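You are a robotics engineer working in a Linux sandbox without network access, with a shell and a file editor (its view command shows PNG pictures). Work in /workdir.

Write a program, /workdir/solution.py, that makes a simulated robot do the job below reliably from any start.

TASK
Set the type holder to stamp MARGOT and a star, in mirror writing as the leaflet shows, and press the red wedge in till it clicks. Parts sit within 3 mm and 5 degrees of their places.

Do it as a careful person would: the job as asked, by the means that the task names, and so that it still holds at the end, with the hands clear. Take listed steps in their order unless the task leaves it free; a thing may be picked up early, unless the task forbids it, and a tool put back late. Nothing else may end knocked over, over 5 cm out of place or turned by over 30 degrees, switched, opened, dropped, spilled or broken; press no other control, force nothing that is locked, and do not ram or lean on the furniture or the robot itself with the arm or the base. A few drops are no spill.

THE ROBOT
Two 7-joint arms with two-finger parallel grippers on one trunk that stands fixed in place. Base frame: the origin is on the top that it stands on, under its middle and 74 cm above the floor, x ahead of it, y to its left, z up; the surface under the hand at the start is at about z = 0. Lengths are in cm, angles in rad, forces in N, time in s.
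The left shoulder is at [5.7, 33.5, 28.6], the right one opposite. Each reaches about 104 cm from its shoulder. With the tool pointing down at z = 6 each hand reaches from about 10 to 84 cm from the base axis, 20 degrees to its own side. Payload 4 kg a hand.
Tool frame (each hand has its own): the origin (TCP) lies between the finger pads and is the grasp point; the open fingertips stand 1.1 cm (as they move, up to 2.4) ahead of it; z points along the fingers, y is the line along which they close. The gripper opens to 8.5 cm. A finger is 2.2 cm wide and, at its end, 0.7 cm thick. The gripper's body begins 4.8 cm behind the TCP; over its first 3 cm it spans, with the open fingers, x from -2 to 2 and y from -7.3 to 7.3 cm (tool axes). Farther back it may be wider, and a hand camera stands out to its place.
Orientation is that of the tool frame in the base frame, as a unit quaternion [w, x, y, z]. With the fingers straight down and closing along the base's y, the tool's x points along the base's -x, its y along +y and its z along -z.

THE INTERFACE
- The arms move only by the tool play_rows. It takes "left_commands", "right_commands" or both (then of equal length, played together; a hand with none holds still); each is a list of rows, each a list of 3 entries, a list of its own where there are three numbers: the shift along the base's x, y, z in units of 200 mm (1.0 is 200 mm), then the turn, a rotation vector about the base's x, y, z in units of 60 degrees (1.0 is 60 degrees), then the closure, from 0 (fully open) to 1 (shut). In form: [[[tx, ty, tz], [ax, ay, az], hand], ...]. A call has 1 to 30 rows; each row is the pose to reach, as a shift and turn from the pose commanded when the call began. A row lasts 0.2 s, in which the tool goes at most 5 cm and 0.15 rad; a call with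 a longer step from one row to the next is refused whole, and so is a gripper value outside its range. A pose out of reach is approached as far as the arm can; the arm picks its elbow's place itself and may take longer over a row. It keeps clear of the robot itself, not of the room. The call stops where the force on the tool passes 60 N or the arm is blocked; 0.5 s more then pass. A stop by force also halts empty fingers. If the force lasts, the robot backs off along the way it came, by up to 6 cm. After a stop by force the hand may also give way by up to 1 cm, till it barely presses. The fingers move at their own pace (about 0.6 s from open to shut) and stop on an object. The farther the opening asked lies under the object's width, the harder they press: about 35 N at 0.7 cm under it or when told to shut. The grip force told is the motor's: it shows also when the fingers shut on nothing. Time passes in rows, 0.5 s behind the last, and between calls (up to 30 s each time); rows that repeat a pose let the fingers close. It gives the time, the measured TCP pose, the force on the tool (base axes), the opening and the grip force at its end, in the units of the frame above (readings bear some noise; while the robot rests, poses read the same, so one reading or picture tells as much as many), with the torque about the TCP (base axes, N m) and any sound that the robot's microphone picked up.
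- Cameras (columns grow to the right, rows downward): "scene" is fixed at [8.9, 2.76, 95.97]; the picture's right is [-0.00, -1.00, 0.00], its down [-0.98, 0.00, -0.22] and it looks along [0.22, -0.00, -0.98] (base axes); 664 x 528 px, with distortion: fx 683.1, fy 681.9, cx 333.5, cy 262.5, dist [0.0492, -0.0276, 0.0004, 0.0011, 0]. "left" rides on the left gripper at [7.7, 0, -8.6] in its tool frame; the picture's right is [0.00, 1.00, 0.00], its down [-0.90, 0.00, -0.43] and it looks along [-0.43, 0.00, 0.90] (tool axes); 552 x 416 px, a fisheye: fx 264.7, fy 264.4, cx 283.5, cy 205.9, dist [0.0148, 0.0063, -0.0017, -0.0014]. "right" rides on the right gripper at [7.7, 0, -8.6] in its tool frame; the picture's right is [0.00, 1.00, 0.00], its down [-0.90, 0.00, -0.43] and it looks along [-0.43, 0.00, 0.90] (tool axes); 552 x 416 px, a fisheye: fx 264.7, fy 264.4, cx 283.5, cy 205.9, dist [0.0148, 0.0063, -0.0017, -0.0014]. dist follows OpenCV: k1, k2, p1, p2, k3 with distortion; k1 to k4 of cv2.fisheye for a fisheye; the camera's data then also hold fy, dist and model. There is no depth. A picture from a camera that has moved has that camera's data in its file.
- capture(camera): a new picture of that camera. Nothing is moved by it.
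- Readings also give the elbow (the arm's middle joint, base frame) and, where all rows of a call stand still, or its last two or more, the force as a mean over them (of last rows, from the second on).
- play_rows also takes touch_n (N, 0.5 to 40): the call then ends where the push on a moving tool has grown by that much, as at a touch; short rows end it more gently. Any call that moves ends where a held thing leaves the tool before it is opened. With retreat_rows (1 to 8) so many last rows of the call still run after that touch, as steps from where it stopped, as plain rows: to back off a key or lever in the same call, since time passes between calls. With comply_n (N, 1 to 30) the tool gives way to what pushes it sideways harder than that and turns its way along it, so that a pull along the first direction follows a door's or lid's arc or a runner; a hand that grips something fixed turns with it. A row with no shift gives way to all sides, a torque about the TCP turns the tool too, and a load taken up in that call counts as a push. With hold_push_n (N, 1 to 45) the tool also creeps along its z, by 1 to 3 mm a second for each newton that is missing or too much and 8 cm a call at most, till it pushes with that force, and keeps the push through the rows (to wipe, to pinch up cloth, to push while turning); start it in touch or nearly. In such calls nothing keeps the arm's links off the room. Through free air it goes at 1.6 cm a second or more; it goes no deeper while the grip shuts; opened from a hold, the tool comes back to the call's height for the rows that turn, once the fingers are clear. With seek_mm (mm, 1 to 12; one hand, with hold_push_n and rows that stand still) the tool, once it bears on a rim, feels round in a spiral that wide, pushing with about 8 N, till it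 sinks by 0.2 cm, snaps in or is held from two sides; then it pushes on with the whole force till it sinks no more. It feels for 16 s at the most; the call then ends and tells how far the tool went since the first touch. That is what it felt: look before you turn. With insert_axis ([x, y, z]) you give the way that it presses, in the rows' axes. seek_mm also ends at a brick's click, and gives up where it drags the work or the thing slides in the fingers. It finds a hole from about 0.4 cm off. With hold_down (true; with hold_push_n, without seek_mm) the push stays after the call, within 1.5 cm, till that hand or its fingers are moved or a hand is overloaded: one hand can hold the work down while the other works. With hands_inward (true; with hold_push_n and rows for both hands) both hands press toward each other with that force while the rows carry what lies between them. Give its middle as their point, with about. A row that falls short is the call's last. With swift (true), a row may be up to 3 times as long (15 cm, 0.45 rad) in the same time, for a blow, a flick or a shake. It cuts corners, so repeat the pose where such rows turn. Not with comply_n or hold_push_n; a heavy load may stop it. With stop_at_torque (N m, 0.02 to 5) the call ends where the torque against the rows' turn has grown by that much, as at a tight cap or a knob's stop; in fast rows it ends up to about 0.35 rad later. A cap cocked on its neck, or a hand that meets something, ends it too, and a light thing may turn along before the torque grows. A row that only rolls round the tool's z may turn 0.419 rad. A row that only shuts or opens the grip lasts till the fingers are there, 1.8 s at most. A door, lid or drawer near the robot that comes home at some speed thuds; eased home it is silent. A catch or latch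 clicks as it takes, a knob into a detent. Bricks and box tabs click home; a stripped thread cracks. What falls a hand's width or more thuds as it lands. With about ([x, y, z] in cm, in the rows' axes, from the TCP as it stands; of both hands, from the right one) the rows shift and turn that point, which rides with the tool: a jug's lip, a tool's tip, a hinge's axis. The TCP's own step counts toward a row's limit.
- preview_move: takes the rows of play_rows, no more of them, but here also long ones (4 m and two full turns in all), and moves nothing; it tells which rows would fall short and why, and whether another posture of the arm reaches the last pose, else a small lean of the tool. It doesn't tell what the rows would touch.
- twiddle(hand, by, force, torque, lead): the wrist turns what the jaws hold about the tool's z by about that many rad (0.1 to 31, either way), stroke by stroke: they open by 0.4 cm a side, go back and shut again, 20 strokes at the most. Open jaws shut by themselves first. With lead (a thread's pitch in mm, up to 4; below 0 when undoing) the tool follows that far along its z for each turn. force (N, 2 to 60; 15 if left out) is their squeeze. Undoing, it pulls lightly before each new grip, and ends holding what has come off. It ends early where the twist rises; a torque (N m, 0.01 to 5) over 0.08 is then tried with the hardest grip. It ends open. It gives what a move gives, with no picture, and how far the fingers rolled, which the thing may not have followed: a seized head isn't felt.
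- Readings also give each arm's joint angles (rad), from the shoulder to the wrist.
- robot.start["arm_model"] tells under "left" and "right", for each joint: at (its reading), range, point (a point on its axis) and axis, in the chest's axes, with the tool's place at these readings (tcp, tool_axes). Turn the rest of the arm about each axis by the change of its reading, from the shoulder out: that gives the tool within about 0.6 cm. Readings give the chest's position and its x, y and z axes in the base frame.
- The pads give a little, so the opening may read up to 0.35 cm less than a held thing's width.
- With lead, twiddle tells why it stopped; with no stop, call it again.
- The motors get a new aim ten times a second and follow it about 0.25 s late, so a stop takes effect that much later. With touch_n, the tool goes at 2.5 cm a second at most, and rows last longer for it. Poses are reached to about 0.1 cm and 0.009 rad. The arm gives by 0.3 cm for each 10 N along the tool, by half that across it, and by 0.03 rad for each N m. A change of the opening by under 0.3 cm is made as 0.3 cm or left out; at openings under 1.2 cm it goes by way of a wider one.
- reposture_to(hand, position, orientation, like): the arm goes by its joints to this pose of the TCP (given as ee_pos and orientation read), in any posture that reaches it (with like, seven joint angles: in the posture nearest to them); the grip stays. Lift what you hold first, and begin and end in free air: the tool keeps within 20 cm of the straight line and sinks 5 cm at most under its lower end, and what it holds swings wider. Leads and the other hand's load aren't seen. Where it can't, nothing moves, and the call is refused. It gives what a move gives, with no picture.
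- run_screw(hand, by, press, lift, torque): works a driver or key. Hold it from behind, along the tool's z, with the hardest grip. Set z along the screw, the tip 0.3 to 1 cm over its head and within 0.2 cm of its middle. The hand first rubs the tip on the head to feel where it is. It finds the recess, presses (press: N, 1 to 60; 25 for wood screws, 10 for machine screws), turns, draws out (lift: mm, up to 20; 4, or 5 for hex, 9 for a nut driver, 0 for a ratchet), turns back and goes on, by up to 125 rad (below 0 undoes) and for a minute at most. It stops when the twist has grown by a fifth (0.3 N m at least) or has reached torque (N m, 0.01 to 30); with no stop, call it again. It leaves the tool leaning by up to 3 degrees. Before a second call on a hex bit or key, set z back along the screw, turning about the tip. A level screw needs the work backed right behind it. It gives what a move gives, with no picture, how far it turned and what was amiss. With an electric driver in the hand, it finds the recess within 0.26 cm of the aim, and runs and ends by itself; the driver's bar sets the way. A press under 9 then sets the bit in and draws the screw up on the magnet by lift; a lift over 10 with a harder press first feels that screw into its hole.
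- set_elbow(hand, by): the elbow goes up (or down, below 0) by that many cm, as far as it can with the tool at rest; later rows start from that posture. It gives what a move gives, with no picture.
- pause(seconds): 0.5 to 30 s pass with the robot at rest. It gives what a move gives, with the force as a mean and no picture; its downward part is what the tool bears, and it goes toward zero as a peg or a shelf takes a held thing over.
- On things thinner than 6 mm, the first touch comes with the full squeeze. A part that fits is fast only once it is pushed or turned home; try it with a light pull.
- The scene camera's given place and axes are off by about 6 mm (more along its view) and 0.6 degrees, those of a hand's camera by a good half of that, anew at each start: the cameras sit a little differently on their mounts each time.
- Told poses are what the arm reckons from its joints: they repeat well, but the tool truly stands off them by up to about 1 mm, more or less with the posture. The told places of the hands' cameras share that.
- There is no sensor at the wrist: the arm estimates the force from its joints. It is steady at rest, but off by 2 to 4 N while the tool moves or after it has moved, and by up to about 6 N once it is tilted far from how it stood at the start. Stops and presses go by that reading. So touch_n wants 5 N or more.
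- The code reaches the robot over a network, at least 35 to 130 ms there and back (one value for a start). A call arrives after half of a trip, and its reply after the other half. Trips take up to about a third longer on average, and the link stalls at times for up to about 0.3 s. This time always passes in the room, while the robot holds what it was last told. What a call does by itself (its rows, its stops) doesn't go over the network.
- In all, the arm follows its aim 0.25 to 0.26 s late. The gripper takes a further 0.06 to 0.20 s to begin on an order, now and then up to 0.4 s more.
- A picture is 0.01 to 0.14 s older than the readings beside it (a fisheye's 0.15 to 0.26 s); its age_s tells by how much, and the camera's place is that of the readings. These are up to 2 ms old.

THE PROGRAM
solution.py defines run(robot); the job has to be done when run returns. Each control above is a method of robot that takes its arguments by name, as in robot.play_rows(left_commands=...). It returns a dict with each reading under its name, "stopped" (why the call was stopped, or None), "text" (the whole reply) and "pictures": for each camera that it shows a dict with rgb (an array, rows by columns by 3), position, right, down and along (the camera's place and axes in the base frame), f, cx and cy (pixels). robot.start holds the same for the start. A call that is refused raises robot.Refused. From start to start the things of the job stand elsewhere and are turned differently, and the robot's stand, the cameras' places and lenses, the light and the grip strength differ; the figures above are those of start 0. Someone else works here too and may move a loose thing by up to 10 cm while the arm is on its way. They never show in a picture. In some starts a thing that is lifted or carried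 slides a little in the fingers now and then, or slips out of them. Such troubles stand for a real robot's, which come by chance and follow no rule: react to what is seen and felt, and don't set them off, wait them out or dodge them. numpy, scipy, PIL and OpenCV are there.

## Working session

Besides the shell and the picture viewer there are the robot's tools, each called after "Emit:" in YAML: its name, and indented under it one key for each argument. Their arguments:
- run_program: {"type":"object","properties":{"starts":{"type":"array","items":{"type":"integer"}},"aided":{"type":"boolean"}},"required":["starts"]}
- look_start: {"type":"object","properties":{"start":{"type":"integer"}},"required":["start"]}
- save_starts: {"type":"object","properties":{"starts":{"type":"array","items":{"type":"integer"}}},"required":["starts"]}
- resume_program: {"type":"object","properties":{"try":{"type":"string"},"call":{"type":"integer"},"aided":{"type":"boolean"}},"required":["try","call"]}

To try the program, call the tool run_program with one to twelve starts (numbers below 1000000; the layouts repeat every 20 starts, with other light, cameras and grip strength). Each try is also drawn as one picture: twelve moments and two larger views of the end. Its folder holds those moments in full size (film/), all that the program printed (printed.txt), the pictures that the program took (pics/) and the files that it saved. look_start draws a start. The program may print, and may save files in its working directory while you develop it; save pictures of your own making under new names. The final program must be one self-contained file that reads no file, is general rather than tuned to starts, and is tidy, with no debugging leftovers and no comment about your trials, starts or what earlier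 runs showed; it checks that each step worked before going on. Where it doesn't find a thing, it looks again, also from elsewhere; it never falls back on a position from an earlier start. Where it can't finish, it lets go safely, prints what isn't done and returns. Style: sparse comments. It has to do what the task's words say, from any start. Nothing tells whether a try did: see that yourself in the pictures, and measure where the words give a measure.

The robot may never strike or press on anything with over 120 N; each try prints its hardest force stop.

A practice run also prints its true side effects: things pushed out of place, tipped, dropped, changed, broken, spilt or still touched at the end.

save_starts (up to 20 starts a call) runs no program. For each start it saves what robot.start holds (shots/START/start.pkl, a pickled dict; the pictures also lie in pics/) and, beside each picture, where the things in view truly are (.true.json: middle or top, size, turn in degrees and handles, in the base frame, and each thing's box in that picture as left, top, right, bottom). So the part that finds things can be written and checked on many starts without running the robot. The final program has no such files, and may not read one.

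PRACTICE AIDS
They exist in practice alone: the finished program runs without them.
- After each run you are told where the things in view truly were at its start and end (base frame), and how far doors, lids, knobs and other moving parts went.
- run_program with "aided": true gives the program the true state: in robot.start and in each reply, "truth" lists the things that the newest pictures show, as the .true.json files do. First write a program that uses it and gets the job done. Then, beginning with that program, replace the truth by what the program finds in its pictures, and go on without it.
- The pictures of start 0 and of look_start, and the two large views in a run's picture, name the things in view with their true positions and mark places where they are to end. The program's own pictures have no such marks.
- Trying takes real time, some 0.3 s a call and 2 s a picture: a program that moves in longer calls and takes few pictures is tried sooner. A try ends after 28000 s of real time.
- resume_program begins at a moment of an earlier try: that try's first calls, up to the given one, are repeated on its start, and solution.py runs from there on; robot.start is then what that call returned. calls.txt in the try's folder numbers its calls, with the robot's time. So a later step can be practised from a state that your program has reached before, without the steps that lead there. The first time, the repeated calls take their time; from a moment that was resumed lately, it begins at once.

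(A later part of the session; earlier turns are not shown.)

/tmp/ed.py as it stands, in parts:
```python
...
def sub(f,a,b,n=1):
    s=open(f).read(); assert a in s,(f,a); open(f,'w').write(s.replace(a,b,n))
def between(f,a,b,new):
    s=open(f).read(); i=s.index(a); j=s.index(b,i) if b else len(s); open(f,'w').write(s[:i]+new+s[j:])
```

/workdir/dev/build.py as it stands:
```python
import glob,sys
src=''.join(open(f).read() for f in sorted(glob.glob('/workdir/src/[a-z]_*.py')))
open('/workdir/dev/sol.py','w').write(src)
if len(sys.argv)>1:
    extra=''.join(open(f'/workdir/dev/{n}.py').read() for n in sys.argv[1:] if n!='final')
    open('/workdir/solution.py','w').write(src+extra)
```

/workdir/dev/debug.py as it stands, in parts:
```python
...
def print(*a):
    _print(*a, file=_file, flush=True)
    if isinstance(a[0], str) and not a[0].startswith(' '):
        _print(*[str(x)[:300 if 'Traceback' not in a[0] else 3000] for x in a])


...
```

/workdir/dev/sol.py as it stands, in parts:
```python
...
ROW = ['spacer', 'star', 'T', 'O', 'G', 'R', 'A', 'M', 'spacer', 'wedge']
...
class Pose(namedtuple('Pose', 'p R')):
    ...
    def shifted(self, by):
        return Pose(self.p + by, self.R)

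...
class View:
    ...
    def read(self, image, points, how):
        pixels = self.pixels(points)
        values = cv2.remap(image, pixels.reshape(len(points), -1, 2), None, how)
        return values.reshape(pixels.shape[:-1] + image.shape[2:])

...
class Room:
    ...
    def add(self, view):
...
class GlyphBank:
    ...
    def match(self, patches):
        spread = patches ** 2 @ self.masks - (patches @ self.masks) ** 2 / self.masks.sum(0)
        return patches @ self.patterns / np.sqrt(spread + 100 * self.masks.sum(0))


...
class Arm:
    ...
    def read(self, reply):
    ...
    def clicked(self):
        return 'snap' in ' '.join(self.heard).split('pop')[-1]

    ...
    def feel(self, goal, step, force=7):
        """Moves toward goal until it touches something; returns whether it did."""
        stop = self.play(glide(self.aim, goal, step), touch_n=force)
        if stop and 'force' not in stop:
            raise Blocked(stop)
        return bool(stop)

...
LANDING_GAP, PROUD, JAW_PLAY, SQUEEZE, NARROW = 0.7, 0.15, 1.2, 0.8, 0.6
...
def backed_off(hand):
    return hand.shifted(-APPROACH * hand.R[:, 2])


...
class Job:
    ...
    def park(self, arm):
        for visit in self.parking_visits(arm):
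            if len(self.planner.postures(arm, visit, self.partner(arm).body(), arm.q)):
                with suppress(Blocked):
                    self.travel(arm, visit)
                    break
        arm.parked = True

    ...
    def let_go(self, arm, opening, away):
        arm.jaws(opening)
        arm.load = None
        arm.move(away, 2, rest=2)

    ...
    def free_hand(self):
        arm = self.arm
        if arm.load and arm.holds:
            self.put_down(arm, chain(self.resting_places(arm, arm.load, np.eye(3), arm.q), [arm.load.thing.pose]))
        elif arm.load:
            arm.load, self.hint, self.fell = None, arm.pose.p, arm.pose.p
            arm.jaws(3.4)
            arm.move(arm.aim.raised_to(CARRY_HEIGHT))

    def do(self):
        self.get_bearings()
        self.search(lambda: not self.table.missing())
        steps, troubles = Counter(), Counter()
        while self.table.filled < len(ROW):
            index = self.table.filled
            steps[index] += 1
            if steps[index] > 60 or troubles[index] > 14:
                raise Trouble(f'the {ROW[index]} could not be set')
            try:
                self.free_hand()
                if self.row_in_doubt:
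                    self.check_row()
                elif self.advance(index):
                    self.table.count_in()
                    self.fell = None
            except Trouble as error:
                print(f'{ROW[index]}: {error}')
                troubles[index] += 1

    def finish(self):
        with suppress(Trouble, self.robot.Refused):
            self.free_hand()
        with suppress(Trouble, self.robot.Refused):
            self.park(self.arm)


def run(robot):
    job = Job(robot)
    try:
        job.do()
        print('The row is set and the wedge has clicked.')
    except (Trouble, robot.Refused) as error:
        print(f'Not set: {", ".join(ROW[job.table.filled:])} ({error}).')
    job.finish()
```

```bash
cd /workdir; cat src/e_fit.py src/f_find.py
```

```text
def arc(x, y, rx, ry, start, end):
    angles = np.radians(np.linspace(start, end, 20))
    return list(zip(x + rx * np.cos(angles), y + ry * np.sin(angles)))


# The mirrored letters' centre lines on the types' faces.
TALL, STAR_MIDDLE = 0.665, np.array([0, -0.088, 0])
STROKES = dict(
    T=[[(-0.385, TALL), (0.385, TALL)], [(0, TALL), (0, -TALL)]],
    O=[arc(0, 0, 0.695, TALL, 0, 360)],
    G=[arc(0, 0, 0.535, TALL, 134, -160) + [(-0.53, -0.06), (-0.06, -0.06)]],
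    R=[[(0.47, -TALL), (0.47, TALL)] + arc(0.01, 0.303, 0.44, 0.362, 90, 270) + [(0.47, -0.06)],
       [(-0.01, -0.06), (-0.47, -TALL)]],
    A=[[(-0.615, -TALL), (0, TALL), (0.615, -TALL)], [(-0.4, -0.27), (0.4, -0.27)]],
    M=[[(-0.815, -TALL), (-0.815, TALL), (0, -0.335), (0.815, TALL), (0.815, -TALL)]],
    K=[[(0.47, -TALL), (0.47, TALL)], [(0.47, -0.1), (-0.47, TALL)], [(0.12, 0.15), (-0.47, -TALL)]],
    L=[[(0.315, TALL), (0.315, -TALL), (-0.315, -TALL)]])


def draw_glyph(name):
    image = np.zeros((301, 301), np.uint8)
    if name == 'star':
        angles = np.pi / 2 + np.arange(10) * np.pi / 5
        outline = np.tile([0.92, 0.38], 5)[:, None] * np.c_[np.cos(angles), np.sin(angles)] + STAR_MIDDLE[:2]
        cv2.fillPoly(image, [(150.5 + 100 * outline).astype(np.int32)], 1)
    else:
        cv2.polylines(image, [(150.5 + 100 * np.array(line)).astype(np.int32) for line in STROKES[name]], False, 1, 29)
    return cv2.GaussianBlur(image.astype(np.float32), (0, 0), 7)


GLYPHS = {name: draw_glyph(name) for name in TYPE_WIDTH}


def ink(name, points):
    return ndimage.map_coordinates(GLYPHS[name], 150 + 100 * points[:, 1::-1].T, order=1)


def brightness(colours):
    return colours[..., 0] + colours[..., 1]


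def glyph_probe(name, slanted=False):
    """Points on a type's face, and the function that rates their colours. At a slant, bright brass is near."""
    half = SIZE[name] / 2 - [0.12, 0.12, 0] - slanted * np.array([0.08, 0.08, 0.03])
    face = level_grid(-half[0], half[0] + 0.02, -half[1], half[1] + 0.02, 0.098, half[2]).reshape(-1, 3)
    pattern = ink(name, face)
    pattern = unit(pattern - pattern.mean())

    def rate(colours):
        values = brightness(colours)
        if slanted:
            values = np.minimum(values, np.percentile(values, 80, axis=1, keepdims=True))
        return unit(values - values.mean(1, keepdims=True)) @ pattern

    return face, rate


def straddles(view, pose, edges):
    """Pairs of points on both sides of the edges, about a pixel away; the first lies left of its edge."""
    edges = np.array(edges, float)
    along = edges[:, 1] - edges[:, 0]
    points = edges[:, :1] + np.linspace(0.12, 0.88, 7)[:, None] * along[:, None]
    rays = pose.inverse().at(view.eye.p) - points
    aside = unit(np.cross(rays, along[:, None])) * np.linalg.norm(rays, axis=-1, keepdims=True) / view.picture['f']
    return np.stack([points + aside, points - aside], 2)


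def faces_of(name):
    """The quadrilaterals that bound a part's body. The wedge's foot is chamfered all round."""
    x, y, z = SIZE[name] / 2
    rings = [(x, y, -z), (x, y, z - RELIEF * (name in TYPE_WIDTH))]
    if name == 'wedge':
        rings = [(x - 0.16, y - 0.15, -z), (x, y, 0.26 - z), (x, y, z + 0.05)]
    rings = np.array(rings)[:, None] * [(1, 1, 1), (-1, 1, 1), (-1, -1, 1), (1, -1, 1)]
    sides = [(low[i - 1], low[i], high[i], high[i - 1]) for low, high in zip(rings, rings[1:]) for i in range(4)]
    return np.array([rings[0, ::-1], rings[-1], *sides])


def edge_probe(view, faces, pose):
    """Points beside the edges of those faces that show, and the function that rates the steps in colour."""
    edges = np.stack([faces, np.roll(faces, -1, 1)], 2)
    along = edges[:, :, 1] - edges[:, :, 0]
    facing = np.sum(np.cross(along[:, 0], along[:, 1]) * (pose.inverse().at(view.eye.p) - faces[:, 0]), 1) > 0
    edges = np.unique(np.sort(edges[facing[:, None] & (np.linalg.norm(along, axis=-1) > 0.5)], 1), axis=0)
    weights = np.sqrt(np.linalg.norm(edges[:, 1] - edges[:, 0], axis=1))

    def rate(colours):
        steps = np.linalg.norm((colours[..., 0, :] - colours[..., 1, :]).mean(2), axis=-1)
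        return np.sqrt(steps + 4) @ weights / weights.sum() - 2

    return straddles(view, pose, edges), rate


def body_probe(view, name, pose):
    return edge_probe(view, faces_of(name), pose)


class Likeness:
    """Compares a picture with a drawing of a part's body, each face in the plain colour that suits it best."""
    REDNESS = np.array([[1, -1.4, 0.4], [0.1, 0.1, 0.1]]).T

    def __init__(self, view, name, pose):
        self.view, self.faces = view, faces_of(name)
        corners = view.pixels(pose.at(self.faces)).reshape(-1, 2)
        low = np.clip(corners.min(0) - 7, 0, np.array(view.clear.shape[::-1]) - 2).astype(int)
        high = np.maximum(corners.max(0) + 8, low + 2).astype(int)
        window = np.s_[low[1]:high[1], low[0]:high[0]]
        image = view.rgb[window] @ (self.REDNESS if name == 'wedge' else np.eye(3))
        outline = cv2.convexHull(np.int32(corners.round() - low))
        outside = cv2.fillConvexPoly(np.ones(image.shape[:2], np.uint8), outline, 0)
        away = ndimage.distance_transform_edt(outside) - ndimage.distance_transform_edt(1 - outside)
        around = (away > 2.5)[..., None] * np.ones(image.shape)
        colour, weight = (sum(cv2.GaussianBlur(layer, (0, 0), size) / size ** 4 for size in (1.5, 4, 12))
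                          for layer in (image * around, around))
        used = (away < 4.5) & (view.clear[window] > 0)
        self.behind, self.image = (colour / (weight + 1e-12))[used], image[used]
        self.pixels, self.border = np.argwhere(used)[:, ::-1] + low, np.abs(away[used] + 2.5) < 1

    def misfit(self, pose, blur):
        quads = self.view.pixels(pose.at(self.faces))
        inward = unit((np.roll(quads, -1, 1) - quads)[..., ::-1] * [1, -1]) / blur
        sides = np.tanh(inward @ self.pixels.T - np.sum(inward * quads, -1, keepdims=True)) / 2
        cover = np.maximum(sides[:, :2] + sides[:, 2:], 0).prod(1)
        cover = np.vstack([cover, cover.sum(0)])
        rest = self.image - (1 - cover[-1:].T) * self.behind
        return (rest - cover.T @ np.linalg.solve(cover @ cover.T + 0.5 * np.eye(len(cover)), cover @ rest)).ravel()

    def fit(self, pose, spread, axes=np.eye(3)):
        """The best pose nearby, and its rating: how far the outline stands out from the misfit."""
        if self.border.sum() < 20:
            return pose, 0.0
        free = np.diag([*spread, 0.3])[np.flatnonzero([*spread, 1])]

        def moved(x):
            move = x @ free
            return Pose(pose.p + axes @ move[:3], turn(axes @ move[3:6]) @ pose.R), 1.5 * np.exp(move[6])

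        x, steps = np.zeros(len(free)), np.eye(len(free))
        misfit = self.misfit(*moved(x))
        for _ in range(6):
            J = np.array([self.misfit(*moved(x + 0.03 * step)) - misfit for step in steps]) / 0.03
            prior = 20 * np.mean(misfit ** 2) + 1e-6
            x = x - np.clip(np.linalg.solve(J @ J.T + prior * steps, J @ misfit + prior * x), -1, 1)
            misfit = self.misfit(*moved(x))
        contrast = np.median(np.mean((self.image - self.behind)[self.border] ** 2, 1))
        return moved(x)[0], float(np.log((contrast + 1) / (np.mean(misfit ** 2) + 1)))


def holder_edges(view, pose):
    """The pieces of the rim's outline that show, run so that the metal lies to the left, and which are ends."""
    marks = np.linspace(-END_WALL, CHANNEL + END_WALL, 13)
    outline = [(x, -HALF_WIDTH) for x in marks] + [(marks[-1], y) for y in (-0.7, 0.7)]
    outline += [(x, HALF_WIDTH) for x in marks[::-1]] + [(marks[0], y) for y in (0.7, -0.7)]
    outline = np.c_[outline, np.full(len(outline), RIM)]
    following = np.roll(outline, -1, 0)
    pairs = straddles(view, pose, np.stack([outline, following], 1))
    shown = view.shows(pose.at(pairs)).all((1, 2))
    return pairs[shown], (outline[:, 0] == following[:, 0])[shown]


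def rate_rim(colours):
    steps = (colours[..., 0, 2] - colours[..., 1, 2]).mean(2)
    return (np.sqrt(np.maximum(steps, -4) + 4) - 2).mean(1)


def fit(view, pose, probe, spread, axes=np.eye(3), rounds=8, first=500):
    """The best-rated pose nearby, and its rating. spread: three shifts and three turns, in axes."""
    points, rate = probe
    if not len(points):
        return pose, 0.0
    offsets = (points.reshape(-1, 3) @ pose.R.T).astype(np.float32)

    def rating(moves):
        turns = turn(moves[:, 3:] @ axes.T).astype(np.float32)
        placed = (pose.p + moves[:, :3] @ axes.T)[:, None] + offsets @ turns.transpose(0, 2, 1)
        return rate(view.colours(placed).reshape(len(moves), *points.shape))

    spread = np.array(spread, float)
    best, shape = np.zeros(6), np.diag(spread)
    for count in [first] + [120] * (rounds - 1):
        moves = best + RNG.standard_normal((count, len(shape))) @ shape
        moves[0] = best
        ratings = rating(moves)
        order = np.argsort(-ratings)
        best = moves[order[0]]
        shape = np.vstack([0.3 * shape, (moves[order[1:12]] - best) / 4])
    return Pose(pose.p + axes @ best[:3], turn(axes @ best[3:]) @ pose.R), float(ratings.max())


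def on_level(shift, yaw):
    return [shift, shift, 0, 0, 0, yaw]


def fit_likeness(likeness, pose):
    """The height is left free, since the camera's is not exact, and then put right along the line of sight."""
    found, rating = likeness.fit(pose, [0.2, 0.2, 0.3, 0, 0, 0.08])
    return Pose(likeness.view.at_height(found.p, pose.p[2]), found.R), rating


def fit_body(view, name, pose, shift, yaw):
    pose, _ = fit(view, pose, body_probe(view, name, pose), on_level(shift, yaw), rounds=5)
    pose, rating = fit_likeness(Likeness(view, name, pose), pose)
    points, rate = body_probe(view, name, pose)
    return pose, rating + float(rate(view.colours(pose.at(points)[None]))[0]) / 2


def fit_holder(view, pose, shift):
    """The holder's pose, how well its sides or its ends match (the worse), and how many edges show."""
    for scale in (shift, 0.05):
        pairs, ends = holder_edges(view, pose)
        if ends.sum() < 2 or (~ends).sum() < 2:
            return pose, 0.0, 0
        middle = Pose(pairs[~ends, ..., 0].mean() * X, np.eye(3))
        pose, sides = fit(view, pose @ middle, (pairs[~ends] - middle.p, rate_rim), [0, scale, 0, 0, 0, scale / 10],
                          pose.R, rounds=6, first=300)
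        pose, end = fit(view, pose @ middle.inverse(), (pairs[ends], rate_rim), [scale, 0, 0, 0, 0, 0], pose.R,
                        rounds=2, first=100)
    return pose, min(sides, 1.5 * end), len(pairs)


def fingers_middle(view, hand, opening):
    """Where along the tool's y the middle between the two grey finger faces appears."""
    across = np.arange(-320, 321) / 100
    faces = np.array([[(1.1, y, z) for y in across] for z in np.linspace(-1, 1.2, 14)])
    profile = np.log(view.colours(hand.at(faces)).sum(-1).mean(0) + 5)
    rise = np.r_[np.zeros(4), profile[8:] - profile[:-8], np.zeros(4)]
    middle, inner = np.meshgrid(np.arange(280, 361), round(50 * opening) + np.arange(2, 20))
    outer = inner + 53
    score = rise[middle + inner] - rise[middle - inner] + rise[middle - outer] - rise[middle + outer]
    return across[middle.flat[score.argmax()]]


class Thing:
    def __init__(self, name, pose, rating=0.0, detail=0.0):
        self.name, self.pose, self.rating, self.detail = name, pose, rating, detail
        self.mark, self.studied = object(), False

    @property
    def upright(self):
        return self.pose.R[2, 2] > 0.9

    @property
    def readable(self):
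        return self.upright and self.name in TYPE_WIDTH


class GlyphBank:
    """All glyphs at all turns, for normalised correlation with square patches."""
    PITCH, REACH = 0.125, 10

    def __init__(self):
        edge = (self.REACH + 0.5) * self.PITCH
        patch = level_grid(-self.REACH * self.PITCH, edge, -self.REACH * self.PITCH, edge, self.PITCH, 0).reshape(-1, 3)
        self.kinds = list(product(TYPE_WIDTH, np.radians(np.arange(0, 360, 10))))
        masks, patterns = [], []
        for name, yaw in self.kinds:
            face = patch @ turn(yaw * Z)
            mask, pattern = np.all(np.abs(face) < SIZE[name] / 2 - 0.08, 1), ink(name, face)
            masks.append(mask)
            patterns.append(unit(mask * (pattern - pattern[mask].mean())))
        self.masks, self.patterns = np.float32(masks).T, np.float32(patterns).T

    def match(self, patches):
        spread = patches ** 2 @ self.masks - (patches @ self.masks) ** 2 / self.masks.sum(0)
        return patches @ self.patterns / np.sqrt(spread + 100 * self.masks.sum(0))


BANK = GlyphBank()


class Map:
    """A picture laid flat at one height."""

    def __init__(self, view, room, pitch, z):
        x, y, height = view.eye.p
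        reach = height + 14
        self.view, self.pitch = view, pitch
        self.grid = level_grid(max(x - reach, -6), min(x + reach, room.back - 3), max(y - reach, room.right + 2),
                               min(y + reach, 46), pitch, z)
        self.rgb = view.colours(self.grid)
        in_sight = room.in_sight(view.eye.p, self.grid[::4, ::4]).repeat(4, 0).repeat(4, 1)
        self.usable = view.shows(self.grid) & in_sight[:len(self.grid), :self.grid.shape[1]]

    def blobs(self, mask, least, most):
        count, labels, stats, _ = cv2.connectedComponentsWithStats((mask & self.usable).astype(np.uint8))
        return [self.grid[labels == i] for i in range(1, count) if least < stats[i, 4] * self.pitch ** 2 < most]


def find_types(view, room, z=2.5):
    flat = Map(view, room, BANK.PITCH, z)
    light = brightness(flat.rgb)
    strokes = morph(light, cv2.MORPH_TOPHAT, 9) / (light + 20) * (flat.rgb[..., 0] > 1.25 * flat.rgb[..., 2])
    whole = morph(flat.usable.astype(np.uint8), cv2.MORPH_ERODE, 17) > 0
    cells = np.argwhere((cv2.blur(np.float32(strokes > 0.2), (13, 13)) > 0.14) & whole & (view.detail(flat.grid) > 4))
    if not len(cells):
        return []
    side = 2 * BANK.REACH + 1
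    patches = np.lib.stride_tricks.sliding_window_view(np.pad(light, BANK.REACH, 'edge'), (side, side))
    ratings = np.vstack([BANK.match(patches[tuple(some.T)].reshape(len(some), -1))
                         for some in np.array_split(cells, len(cells) // 4000 + 1)])
    places, best, found = flat.grid[tuple(cells.T)], ratings.max(1), []
    while best.max() > 0.7:
        i = best.argmax()
        distance = np.linalg.norm(places - places[i], axis=1)
        best[distance < 1.5] = 0
        near = np.flatnonzero(distance < 0.5)
        by_name = ratings[near].reshape(len(near), len(TYPE_WIDTH), -1)
        rivals = []
        for n in np.argsort(-by_name.max((0, 2)))[:2]:
            cell, k = np.unravel_index(by_name[:, n].argmax(), by_name[:, n].shape)
            name, yaw = BANK.kinds[n * by_name.shape[2] + k]
            pose = flat_pose(*places[near[cell], :2], z - SIZE[name][2] / 2, yaw)
            if not rivals or by_name[cell, n, k] > rivals[0].rating - 0.2:
                pose, rating = fit(view, pose, glyph_probe(name), on_level(0.05, 0.06), rounds=4)
                rivals.append(Thing(name, pose, rating, view.detail(places[i])))
        found.append(max(rivals, key=lambda thing: thing.rating))
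    return [thing for thing in found if thing.rating > 0.84]


def resting_poses(name, yaw):
    """The ways of resting that look different, if no glyph is to be seen on top."""
    turns = [turn(np.pi * Y * (name in TYPE_WIDTH)), turn(-np.pi / 2 * Y)] + [turn(np.pi / 2 * X)] * (name != 'spacer')
    return [Pose(extent(name, R)[2] / 2 * Z, turn(yaw * Z) @ R) for R in turns]


def has_colour(name, colours):
    red, green, blue = np.moveaxis(colours, -1, 0)
    if name == 'spacer':
        return blue > 0.76 * red
    if name == 'wedge':
        return (red > 1.35 * green) & (blue > 0.68 * green) & (red > 40)
    return (red > 0.95 * green) & (green > 60) & (blue < np.where(red > 240, 0.8, 0.43) * green)


def top_has_colour(view, name, pose):
    top = pose.p + extent(name, pose.R)[2] / 2 * Z
    return has_colour(name, view.colours(top + level_grid(-0.3, 0.4, -0.3, 0.4, 0.15, 0)).mean((0, 1)))


def is_block(view, name, pose, rating):
    return rating > (4.8 if name in TYPE_WIDTH else 5.6) and top_has_colour(view, name, pose)


def fit_block(view, name, blob):
    """The resting pose that suits the picture best, at a patch of the part's colour."""
    centre = blob.mean(0)
    guesses = []
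    for yaw in np.radians(np.arange(0, 180, 15)):
        for pose in resting_poses(name, yaw):
            pose = Pose(view.at_height(centre, 1.4 * pose.p[2]) * [1, 1, 0] + pose.p, pose.R)
            guesses.append(fit(view, pose, body_probe(view, name, pose), on_level(0.3, 0.08), rounds=1, first=150))
    guesses.sort(key=lambda guess: -guess[1])
    fits = [fit_body(view, name, pose, 0.1, 0.08) for pose, _ in guesses[:5]]
    # Where the outline leaves it open, the wedge more likely rests on its broad side.
    pose, rating = max(fits, key=lambda f: f[1] + 0.9 * (name == 'wedge') * abs(f[0].R[2, 0]))
    return Thing(name, pose, rating, view.detail(pose.p))


def find_blocks(view, room, lost=None):
    """Spacers, the wedge, and bare brass, which is taken for the lost type."""
    flat = Map(view, room, 0.2, 1.6)
    blue = flat.rgb[..., 2]
    found = []
    for name, least, most in [('spacer', 1.3, 11), ('wedge', 3, 16)] + [(lost, 1.8, 13)] * (lost in TYPE_WIDTH):
        mask = has_colour(name, flat.rgb) & (view.detail(flat.grid) > 3.5)
        if name == 'spacer':
            mask &= blue > 1.5 * np.median(blue[flat.usable])
        for blob in flat.blobs(morph(np.uint8(mask), cv2.MORPH_OPEN, 3) > 0, least, most):
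            corners = blob.mean(0) + 1.5 * np.array([[X, -X, Y, -Y]])
            if np.ptp(blob, axis=0).max() < 5.5 and view.shows(corners).all():
                found.append(fit_block(view, name, blob))
    return [thing for thing in found if is_block(view, thing.name, thing.pose, thing.rating)]


def shows_handle(view, pose):
    strips = pose.at([[(x, y, 1.3) for x in np.arange(-10, -3.5, 0.5)] for y in (0, 2.2, -2.2)])
    red, green, _ = np.moveaxis(view.colours(strips), -1, 0)
    redness = red / np.maximum(green, 1)
    return np.mean((redness[0] > np.maximum(1.38, 1.15 * redness[1:].mean(0))) & view.shows(strips)[0]) > 0.35


def find_holder(view, room, heading=None):
    """The handle tells which way the holder points, unless its heading is roughly known."""
    flat = Map(view, room, 0.4, RIM)
    red, green, blue = np.moveaxis(flat.rgb, -1, 0)
    metal = np.float32(np.clip(blue / np.median(blue[flat.usable]) - 1.1, 0, 0.5) * 2 * flat.usable)
    brown = np.float32((red > 1.42 * green) & (red < 2.4 * green) & flat.usable)
    around = level_grid(-20, 20.1, -20, 20.1, 0.4, 0)
    guesses = []
    for yaw in np.radians(np.arange(0, 360, 5)) if heading is None else heading + np.radians(np.arange(-60, 61, 5)):
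        u, v = np.moveaxis((around @ turn(yaw * Z))[..., :2], -1, 0)
        beyond = np.maximum(np.abs(u) - CHANNEL / 2 - END_WALL, np.abs(v) - HALF_WIDTH)
        rim, skirt = (beyond > -0.9) & (beyond < 0), (beyond > 0.5) & (beyond < 1.8)
        handle = (u > -19.4) & (u < -12) & (np.abs(v) < 0.8)
        score = sum(cv2.filter2D(image, -1, np.float32(kernel), borderType=cv2.BORDER_CONSTANT) for image, kernel in
                    ((metal, rim / rim.sum() - skirt / skirt.sum()), (brown, 0.5 * handle / handle.sum())))
        x, y, _ = flat.grid.reshape(-1, 3)[score.argmax()]
        guesses.append((score.max(), flat_pose(x, y, 0, yaw) @ Pose(-CHANNEL / 2 * X, np.eye(3))))
    pose, rating, edges = fit_holder(view, max(guesses, key=lambda guess: guess[0])[1], 0.2)
    on_leaflet = room.leaflet_gap(pose.at(list(product((0, CHANNEL), (-HALF_WIDTH, HALF_WIDTH), [0])))).min() < -1
    directed = edges >= 12 and shows_handle(view, pose) or edges >= 22 and heading is not None
    if rating > 4 and directed and not on_leaflet:
        return Thing('holder', pose, rating, edges * view.detail(pose.at(CHANNEL / 2 * X)))
    return None


def square_up(view, name, pose):
    """The star's and the O's glyphs don't tell how their bodies are turned; the bodies' edges do."""
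    if name not in ('star', 'O'):
        return pose
    middle = Pose(STAR_MIDDLE * (name == 'star'), np.eye(3))
    turns = np.arange(5) * 0.4 * np.pi if name == 'star' else np.radians(np.arange(0, 180, 4))
    rated = []
    for angle in turns:
        guess = pose @ middle @ flat_pose(0, 0, 0, angle) @ middle.inverse()
        rated.append(fit(view, guess, body_probe(view, name, guess), on_level(0.004, 0.015), rounds=1, first=20))
    return max(rated, key=lambda f: f[1])[0]


def best_end(view, pose, margin):
    """The wedge's pose, or its reverse if that puts the chamfered foot where the picture shows it."""
    likeness = Likeness(view, 'wedge', pose)
    pose, rating = fit_likeness(likeness, pose)
    reverse, rival = fit_likeness(likeness, Pose(pose.p, pose.R @ turn(np.pi * Y)))
    return reverse if rival > rating + margin else pose


def fit_gripped(view, pose, hand):
    """The middle of the wedge that still stands on the table between the closed jaws."""
    return Likeness(view, 'wedge', pose).fit(pose, [0.2, 0.1, 0, 0, 0, 0], hand.R)[0].p


def level_axes(pose):
    return [sign * axis for axis in pose.R.T[np.abs(pose.R[2]) < 0.5] for sign in (1, -1)]


def rested(name, pose, R):
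    return Pose(pose.p * [1, 1, 0] + extent(name, R)[2] / 2 * Z, R)


def read_side(view, name, pose):
    """A tumbled type's pose, if its face is one of the sides that the picture shows."""
    found = []
    for way, roll in product(level_axes(pose), np.arange(4) * np.pi / 2):
        if unit(view.eye.p - pose.p) @ way > 0.25:
            guess = rested(name, pose, turn(bearing(way) * Z) @ turn(np.pi / 2 * Y) @ turn(roll * Z))
            guess, body = fit_body(view, name, guess, 0.15, 0.04)
            _, rating = fit(view, guess, glyph_probe(name, slanted=True), on_level(0.08, 0.03), rounds=4)
            if rating > 0.64:
                found.append((rating + 0.05 * body, guess))
    return max(found, key=lambda each: each[0])[1] if found else None


def stands_at(view, name, place):
    """Whether the part's top shows at its place in the holder."""
    probe = glyph_probe(name) if name in TYPE_WIDTH else edge_probe(view, faces_of(name)[1:2], place)
    pose, rating = fit(view, place, probe, [0.2, 0.04, 0, 0, 0, 0.02], place.R)
    if name in TYPE_WIDTH:
        return rating > 0.78 and apart(pose.p, place.p) < 0.5
    return rating > 4.5 and apart(pose.p, place.p) < 0.5 and top_has_colour(view, name, pose)
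```

```bash
cd /workdir/runs; grep -B7 -A8 'jaws found' 023_start175/trace.txt | cut -c1-220 | head -30; echo; grep -B7 -A10 'jaws found' 023_start181/trace.txt | cut -c1-220 | head -30
```

```text
  16s [5-9] p1 search . -> None  K R T O spacer spacer L A G wedge star M missing set() 
  16s [9-9] p1 choose spacer@[ 34.91 -17.26   1.1 ]/157 r11.99 0 -> (left [ 34.32 -17.     3.72] [0.65 0.   2.62] None)  
  21s [9-11] p2 look_from [25.    3.92  0.  ] 27 -> left  
  28s [11-13] p3 look_from [25.    3.92  0.  ] 24 . . -> left  
  28s [9-13] p3 calibrate left -> None  mount [ 0.49 -0.31  0.24] [-0.18  0.17  0.02] 
  28s [13-13] p3 choose spacer@[ 34.91 -17.26   1.1 ]/157 r11.99 0 -> (left [ 34.32 -17.     3.72] [0.65 0.   2.62] None)  
  33s [14-15] p4 inspect left spacer@[ 34.84 -17.19   1.1 ]/157 r9.69 -> True  truth spacer d[0.04 0.01 0.  ] yaw 157.0 tilt 0 
  40s [15-20] p4 grab left spacer@[ 34.84 -17.19   1.1 ]/157 r9.69 [ 34.24 -16.93   3.72] !! the jaws found 1.36 cm instead of 2.20
spacer: the jaws found 1.36 cm instead of 2.20
  40s [20-20] p4 choose spacer@[ 34.84 -17.19   1.1 ]/157 r9.69 0 -> (left [ 34.24 -16.93   3.72] [0.65 0.   2.62] None)  
  42s [21-22] p5 inspect left spacer@[ 34.84 -17.19   1.1 ]/157 r9.69 -> False  truth spacer d[-1.66  7.01 -0.  ] yaw 160.0 tilt 0 
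  42s [22-22] p5 choose spacer@[ 36.58 -24.21   1.1 ]/160 r8.36 0 -> (left [ 35.96 -23.98   3.72] [0.65 0.   2.62] None)  
  46s [23-24] p6 inspect left spacer@[ 36.55 -24.18   1.1 ]/160 r9.08 -> True  truth spacer d[0.05 0.02 0.  ] yaw 160.0 tilt 0 
  51s [24-28] p6 grab left spacer@[ 36.55 -24.18   1.1 ]/160 r9.08 [ 35.94 -23.96   3.72] -> None  
  55s [30-30] p7 track_holder . 3.20 -> True  holder err [0.05 0.08] 0.2 
  55s [30-30] p7 measure_held left . spacer [0.65 0.   2.62] -> ([0.65 0.1  2.62] [0. 0. 0.])  
  66s [30-37] p7 lower_into left [37.84  9.23  4.52] 1.75 (0.30 0.03) -> 0.00  

      [198] reposture_to left stop=None heard=None at [35.44, 11.67, 24.63] F [-1.6, 0.6, -0.9] open 2.8 
      [199] reposture_to left stop=None heard=None at [20.08, -9.05, 15.02] F [1.8, 0.4, 1.6] open 2.8 
  347s [197-204] p35 put_down left . -> None  cpu 3.8
  347s [204-204] p35 choose wedge@[ 18.69 -14.52   1.1 ]/75 r9.00 9 -> (left [ 18.69 -14.52   3.72] [0.   0.   2.62] None)  
      [206] reposture_to left stop=None heard=None at [20.67, -18.58, 21.74] F [1.5, 1.3, 1.4] open 3.96 
      [207] reposture_to left stop=None heard=None at [18.71, -14.53, 15.06] F [0.8, 0.2, 0.2] open 3.96 
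  357s [208-209] p36 inspect left wedge@[ 18.78 -14.47   1.1 ]/77 r8.32 -> True  truth wedge d[0.08 0.03 0.  ] yaw 76.0 tilt 0 
  364s [209-214] p36 grab left wedge@[ 18.78 -14.47   1.1 ]/77 r8.32 [ 18.78 -14.47   3.72] !! the jaws found 1.96 cm instead of 2.80
wedge: the jaws found 1.96 cm instead of 2.80
  364s [214-214] p36 choose wedge@[ 18.78 -14.47   1.1 ]/77 r8.32 9 -> (left [ 18.78 -14.47   3.72] [0.   0.   2.62] None)  
  365s [215-216] p37 inspect left wedge@[ 18.78 -14.47   1.1 ]/77 r8.32 -> False  truth wedge d[-0.52 -6.77  0.  ] yaw 76.0 tilt 0 
  365s [216-216] p37 choose wedge@[19.37 -7.69  1.1 ]/77 r8.39 9 -> (left [19.37 -7.69  3.72] [0.   0.   2.62] None)  
  368s [217-218] p38 inspect left wedge@[19.31 -7.71  1.1 ]/77 r8.34 -> True  truth wedge d[ 0.01 -0.01  0.  ] yaw 76.0 tilt 0 
  374s [218-223] p39 grab left wedge@[19.31 -7.71  1.1 ]/77 r8.34 [19.31 -7.71  3.72] -> None  
  376s [225-225] p40 track_holder . 3.20 -> True  holder err [ 0.07 -0.05] 0.0 
  376s [225-225] p40 measure_held left . wedge [-0.09  0.    2.62] -> ([-0.09 -0.    2.62] [0. 0. 0.])  
  383s [225-228] p40 lower_into left [34.78 11.5   4.52] 2.45 (0.06 0.04) -> 0.03  
soft: in-grip press skipped at 0.03000000000000913
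  384s [228-229] p40 press left [34.78 11.5   4.52] -> True  
```

```bash
cd /workdir/runs; grep -h -E 'left the tool|slipped' 023_start*/trace.txt | grep -E '^ ' | cut -c1-200; grep -A12 'wedge: the part has slipped' 023_start177/trace.txt | cut -c1-200
```

```text
      [84] play_rows right stop=stopped in row 3 (right hand): the held thing left the tool; the commanded pose is now the measured one heard=None at [30.31, -28.37, 8.11] F [-0.5, -0.9, -0.7] open 1.
  167s [80-84] p15 grab right T@[ 30.44 -28.93   1.25]/94 r0.99 [ 30.41 -28.38   3.72] !! stopped in row 3 (right hand): the held thing left the tool; the commanded pose is now the measured one
      [249] play_rows left stop=stopped in row 4 (left hand): the held thing left the tool; the commanded pose is now the measured one heard=None at [27.87, -12.55, 8.43] F [-2.0, -0.1, 1.7] open 2.02
      [148] play_rows right stop=stopped in row 4 (right hand): the held thing left the tool; the commanded pose is now the measured one heard=None at [20.44, 15.25, 8.34] F [-0.5, -0.4, 4.3] open 1.4
      [39] play_rows left stop=stopped in row 3 (left hand): the held thing left the tool; the commanded pose is now the measured one heard=None at [40.77, -27.46, 8.04] F [0.1, 1.1, -1.7] open 1.36 
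  79s [35-39] p9 grab left star@[ 40.63 -27.68   1.25]/33 r0.98 [ 40.76 -27.6    3.72] !! stopped in row 3 (left hand): the held thing left the tool; the commanded pose is now the measured one
      [125] play_rows left stop=stopped in row 12 (left hand): the held thing left the tool; the commanded pose is now the measured one heard=None at [29.78, -22.72, 7.11] F [1.0, 1.1, 0.4] open 1.32 
  246s [116-125] p25 put_down left . !! the part has slipped
      [246] reposture_to right stop=stopped (right hand): the held thing left the tool; the commanded pose is now the measured one heard=thud at [28.31, 9.02, 17.65] F [-1.3, -1.3, -1.5] open 1.32 
      [44] play_rows right stop=stopped in row 3 (right hand): the held thing left the tool; the commanded pose is now the measured one heard=None at [30.81, -36.12, 8.13] F [0.1, 0.9, 0.1] open 1.17 
  93s [40-44] p9 grab right star@[ 30.78 -36.31   1.25]/77 r0.99 [ 30.81 -36.17   3.72] !! stopped in row 3 (right hand): the held thing left the tool; the commanded pose is now the measured one
wedge: the part has slipped
  429s [251-253] p45 look_from [ 27.87 -12.55   8.43] 27 -> left  
  429s [253-253] p45 search . -> None  L K wedge missing set() 
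  429s [253-253] p45 choose wedge@[ 24.44 -11.87   1.1 ]/48 r9.50 9 -> (left [ 24.44 -11.87   3.72] [0.   0.   2.62] None)  
  433s [254-255] p46 inspect left wedge@[ 24.49 -11.79   1.1 ]/48 r8.63 -> True  truth wedge d[-0.01  0.01  0.  ] yaw 47.0 tilt 0 
  440s [255-260] p47 grab left wedge@[ 24.49 -11.79   1.1 ]/-132 r8.63 [ 24.49 -11.79   3.72] -> None  
  442s [262-262] p48 track_holder . 3.20 -> True  holder err [ 0.12 -0.05] 0.0 
  442s [262-262] p48 measure_held left . wedge [-0.02 -0.    2.62] -> ([0.02 0.07 2.62] [0. 0. 0.])  
  447s [262-265] p48 lower_into left [ 35.03 -17.45   4.52] 2.45 (0.06 0.04) -> 1.00  
soft: in-grip press skipped at 1.0000000000000053
  448s [265-266] p48 press left [ 35.03 -17.45   4.52] -> False  
  452s [270-270] p49 track_holder . 3.20 -> True  holder err [ 0.14 -0.05] -0.0 
  452s [270-270] p49 measure_held left . wedge [-0.02 -0.    2.62] -> ([0.02 0.05 2.62] [0. 0. 0.])  
```

```bash
cat > /tmp/e2.py <<'E'
exec(open('/tmp/ed.py').read())
sub('i_job.py',"""            except Trouble as error:
                print(f'{ROW[index]}: {error}')""","""            except (Trouble, self.robot.Refused) as error:
                print(f'{ROW[index]}: {error}')""")
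between('i_job.py',"    def finish(self):",None,'''    def finish(self):
        """Lays down whatever is still held, right under the hand if need be, and moves clear."""
        arm = self.arm
        with suppress(Trouble, self.robot.Refused):
            self.free_hand()
        with suppress(Trouble, self.robot.Refused):
            if arm.load:
                arm.feel(arm.aim.shifted((1.5 - arm.aim.p[2]) * Z), 0.4)
                self.let_go(arm, arm.opening + JAW_PLAY, backed_off(arm.aim))
        with suppress(Trouble, self.robot.Refused):
            if arm.parking is not None:
                self.park(arm)


def run(robot):
    job = Job(robot)
    try:
        job.do()
        print('The row is set and the wedge has clicked.')
    except (Trouble, robot.Refused) as error:
        print(f'Not set: {", ".join(ROW[job.table.filled:])} ({error}).')
    finally:
        job.finish()
''')
E
python3 /tmp/e2.py; cd /workdir/dev; python3 build.py; awk 'length>120{print FILENAME": "FNR": "length}' sol.py; python3 -m pyflakes sol.py 2>&1 | head; python3 -m pycodestyle --max-line-length=120 sol.py 2>&1 | head -3
python3 - <<'E'
import re,ast
s=open('/workdir/dev/sol.py').read()
t=ast.parse(s)
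names=set()
for n in ast.walk(t):
    if isinstance(n,(ast.FunctionDef,ast.ClassDef)): names.add(n.name)
    if isinstance(n,ast.Name) and isinstance(n.ctx,ast.Store): names.add(n.id)
    if isinstance(n,ast.Attribute) and isinstance(n.ctx,ast.Store): names.add(n.attr)
    if isinstance(n,ast.arg): names.add(n.arg)
    if isinstance(n,ast.alias): names.add(n.asname or n.name)
print([n for n in names if len(re.findall(r'\b'+n+r'\b',s))<2])
# unused locals / args
for f in ast.walk(t):
    if isinstance(f,ast.FunctionDef):
        st={n.id for n in ast.walk(f) if isinstance(n,ast.Name) and isinstance(n.ctx,ast.Store)}|{a.arg for a in f.args.args}
        ld={n.id for n in ast.walk(f) if isinstance(n,ast.Name) and isinstance(n.ctx,ast.Load)}
        u=st-ld-{'_','self'}
        if u: print(f.name,u)
L=s.split('\n')
for i,l in enumerate(L):
    if re.match(r'(def|class) ',l) and not (L[i-1]=='' and L[i-2]=='' and L[i-3]!=''): print('blank',i+1,l)
    if l!=l.rstrip(): print('ws',i+1)
print(len(L), sum('#' in l for l in L), s.count('"""')//2)
E
grep -n '#' sol.py | cut -c1-150; grep -n -i -E 'truth|open\(|aided|start [0-9]|debug' sol.py
```

```text
python3.13: No module named pyflakes
python3.13: No module named pycodestyle
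['__matmul__']
1856 13 81
14:# The leaflet's order, from the handle on.
22:# The holder's frame lies on the table under the channel's handle end; x runs along the channel.
164:# The robot's middle stand: foot, bracket, the pole that leans back, and its head.
327:# The mirrored letters' centre lines on the types' faces.
675:    # Where the outline leaves it open, the wedge more likely rests on its broad side.
884:# A pose to arrive at and those to follow from there, with the jaws' opening and the boxes to miss on them.
885:# aside: the elbow has to stay on its own side.
1180:# The hand's pose in the base frame and in the part's. The part goes to one of the rests, or with none to the holder.
1249:    # Looking
1394:    # Moving
1454:    # Choosing how to take a part
1545:    # Handling
1716:            # A part that rises right beside the row drags its neighbour along.
```

```bash
cd /workdir/src; sed -i 's/            if arm.load:\n                arm.feel/XX/' i_job.py; python3 - <<'E'
exec(open('/tmp/ed.py').read())
sub('i_job.py',"            if arm.load:\n                arm.feel(","            if arm.load and arm.holds:\n                arm.feel(")
E
cd /workdir/dev; python3 build.py final; cp -r ../src /tmp/src_024; cmp sol.py ../solution.py && python3 mock.py 7 --slip 0.1 2>&1 | tail -5
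```

```text
=== start 7
The row is set and the wedge has clicked.
RESULT 7 OK clock 309 calls 205 pics 42 reposes 3 cpu 36 hits 0
```

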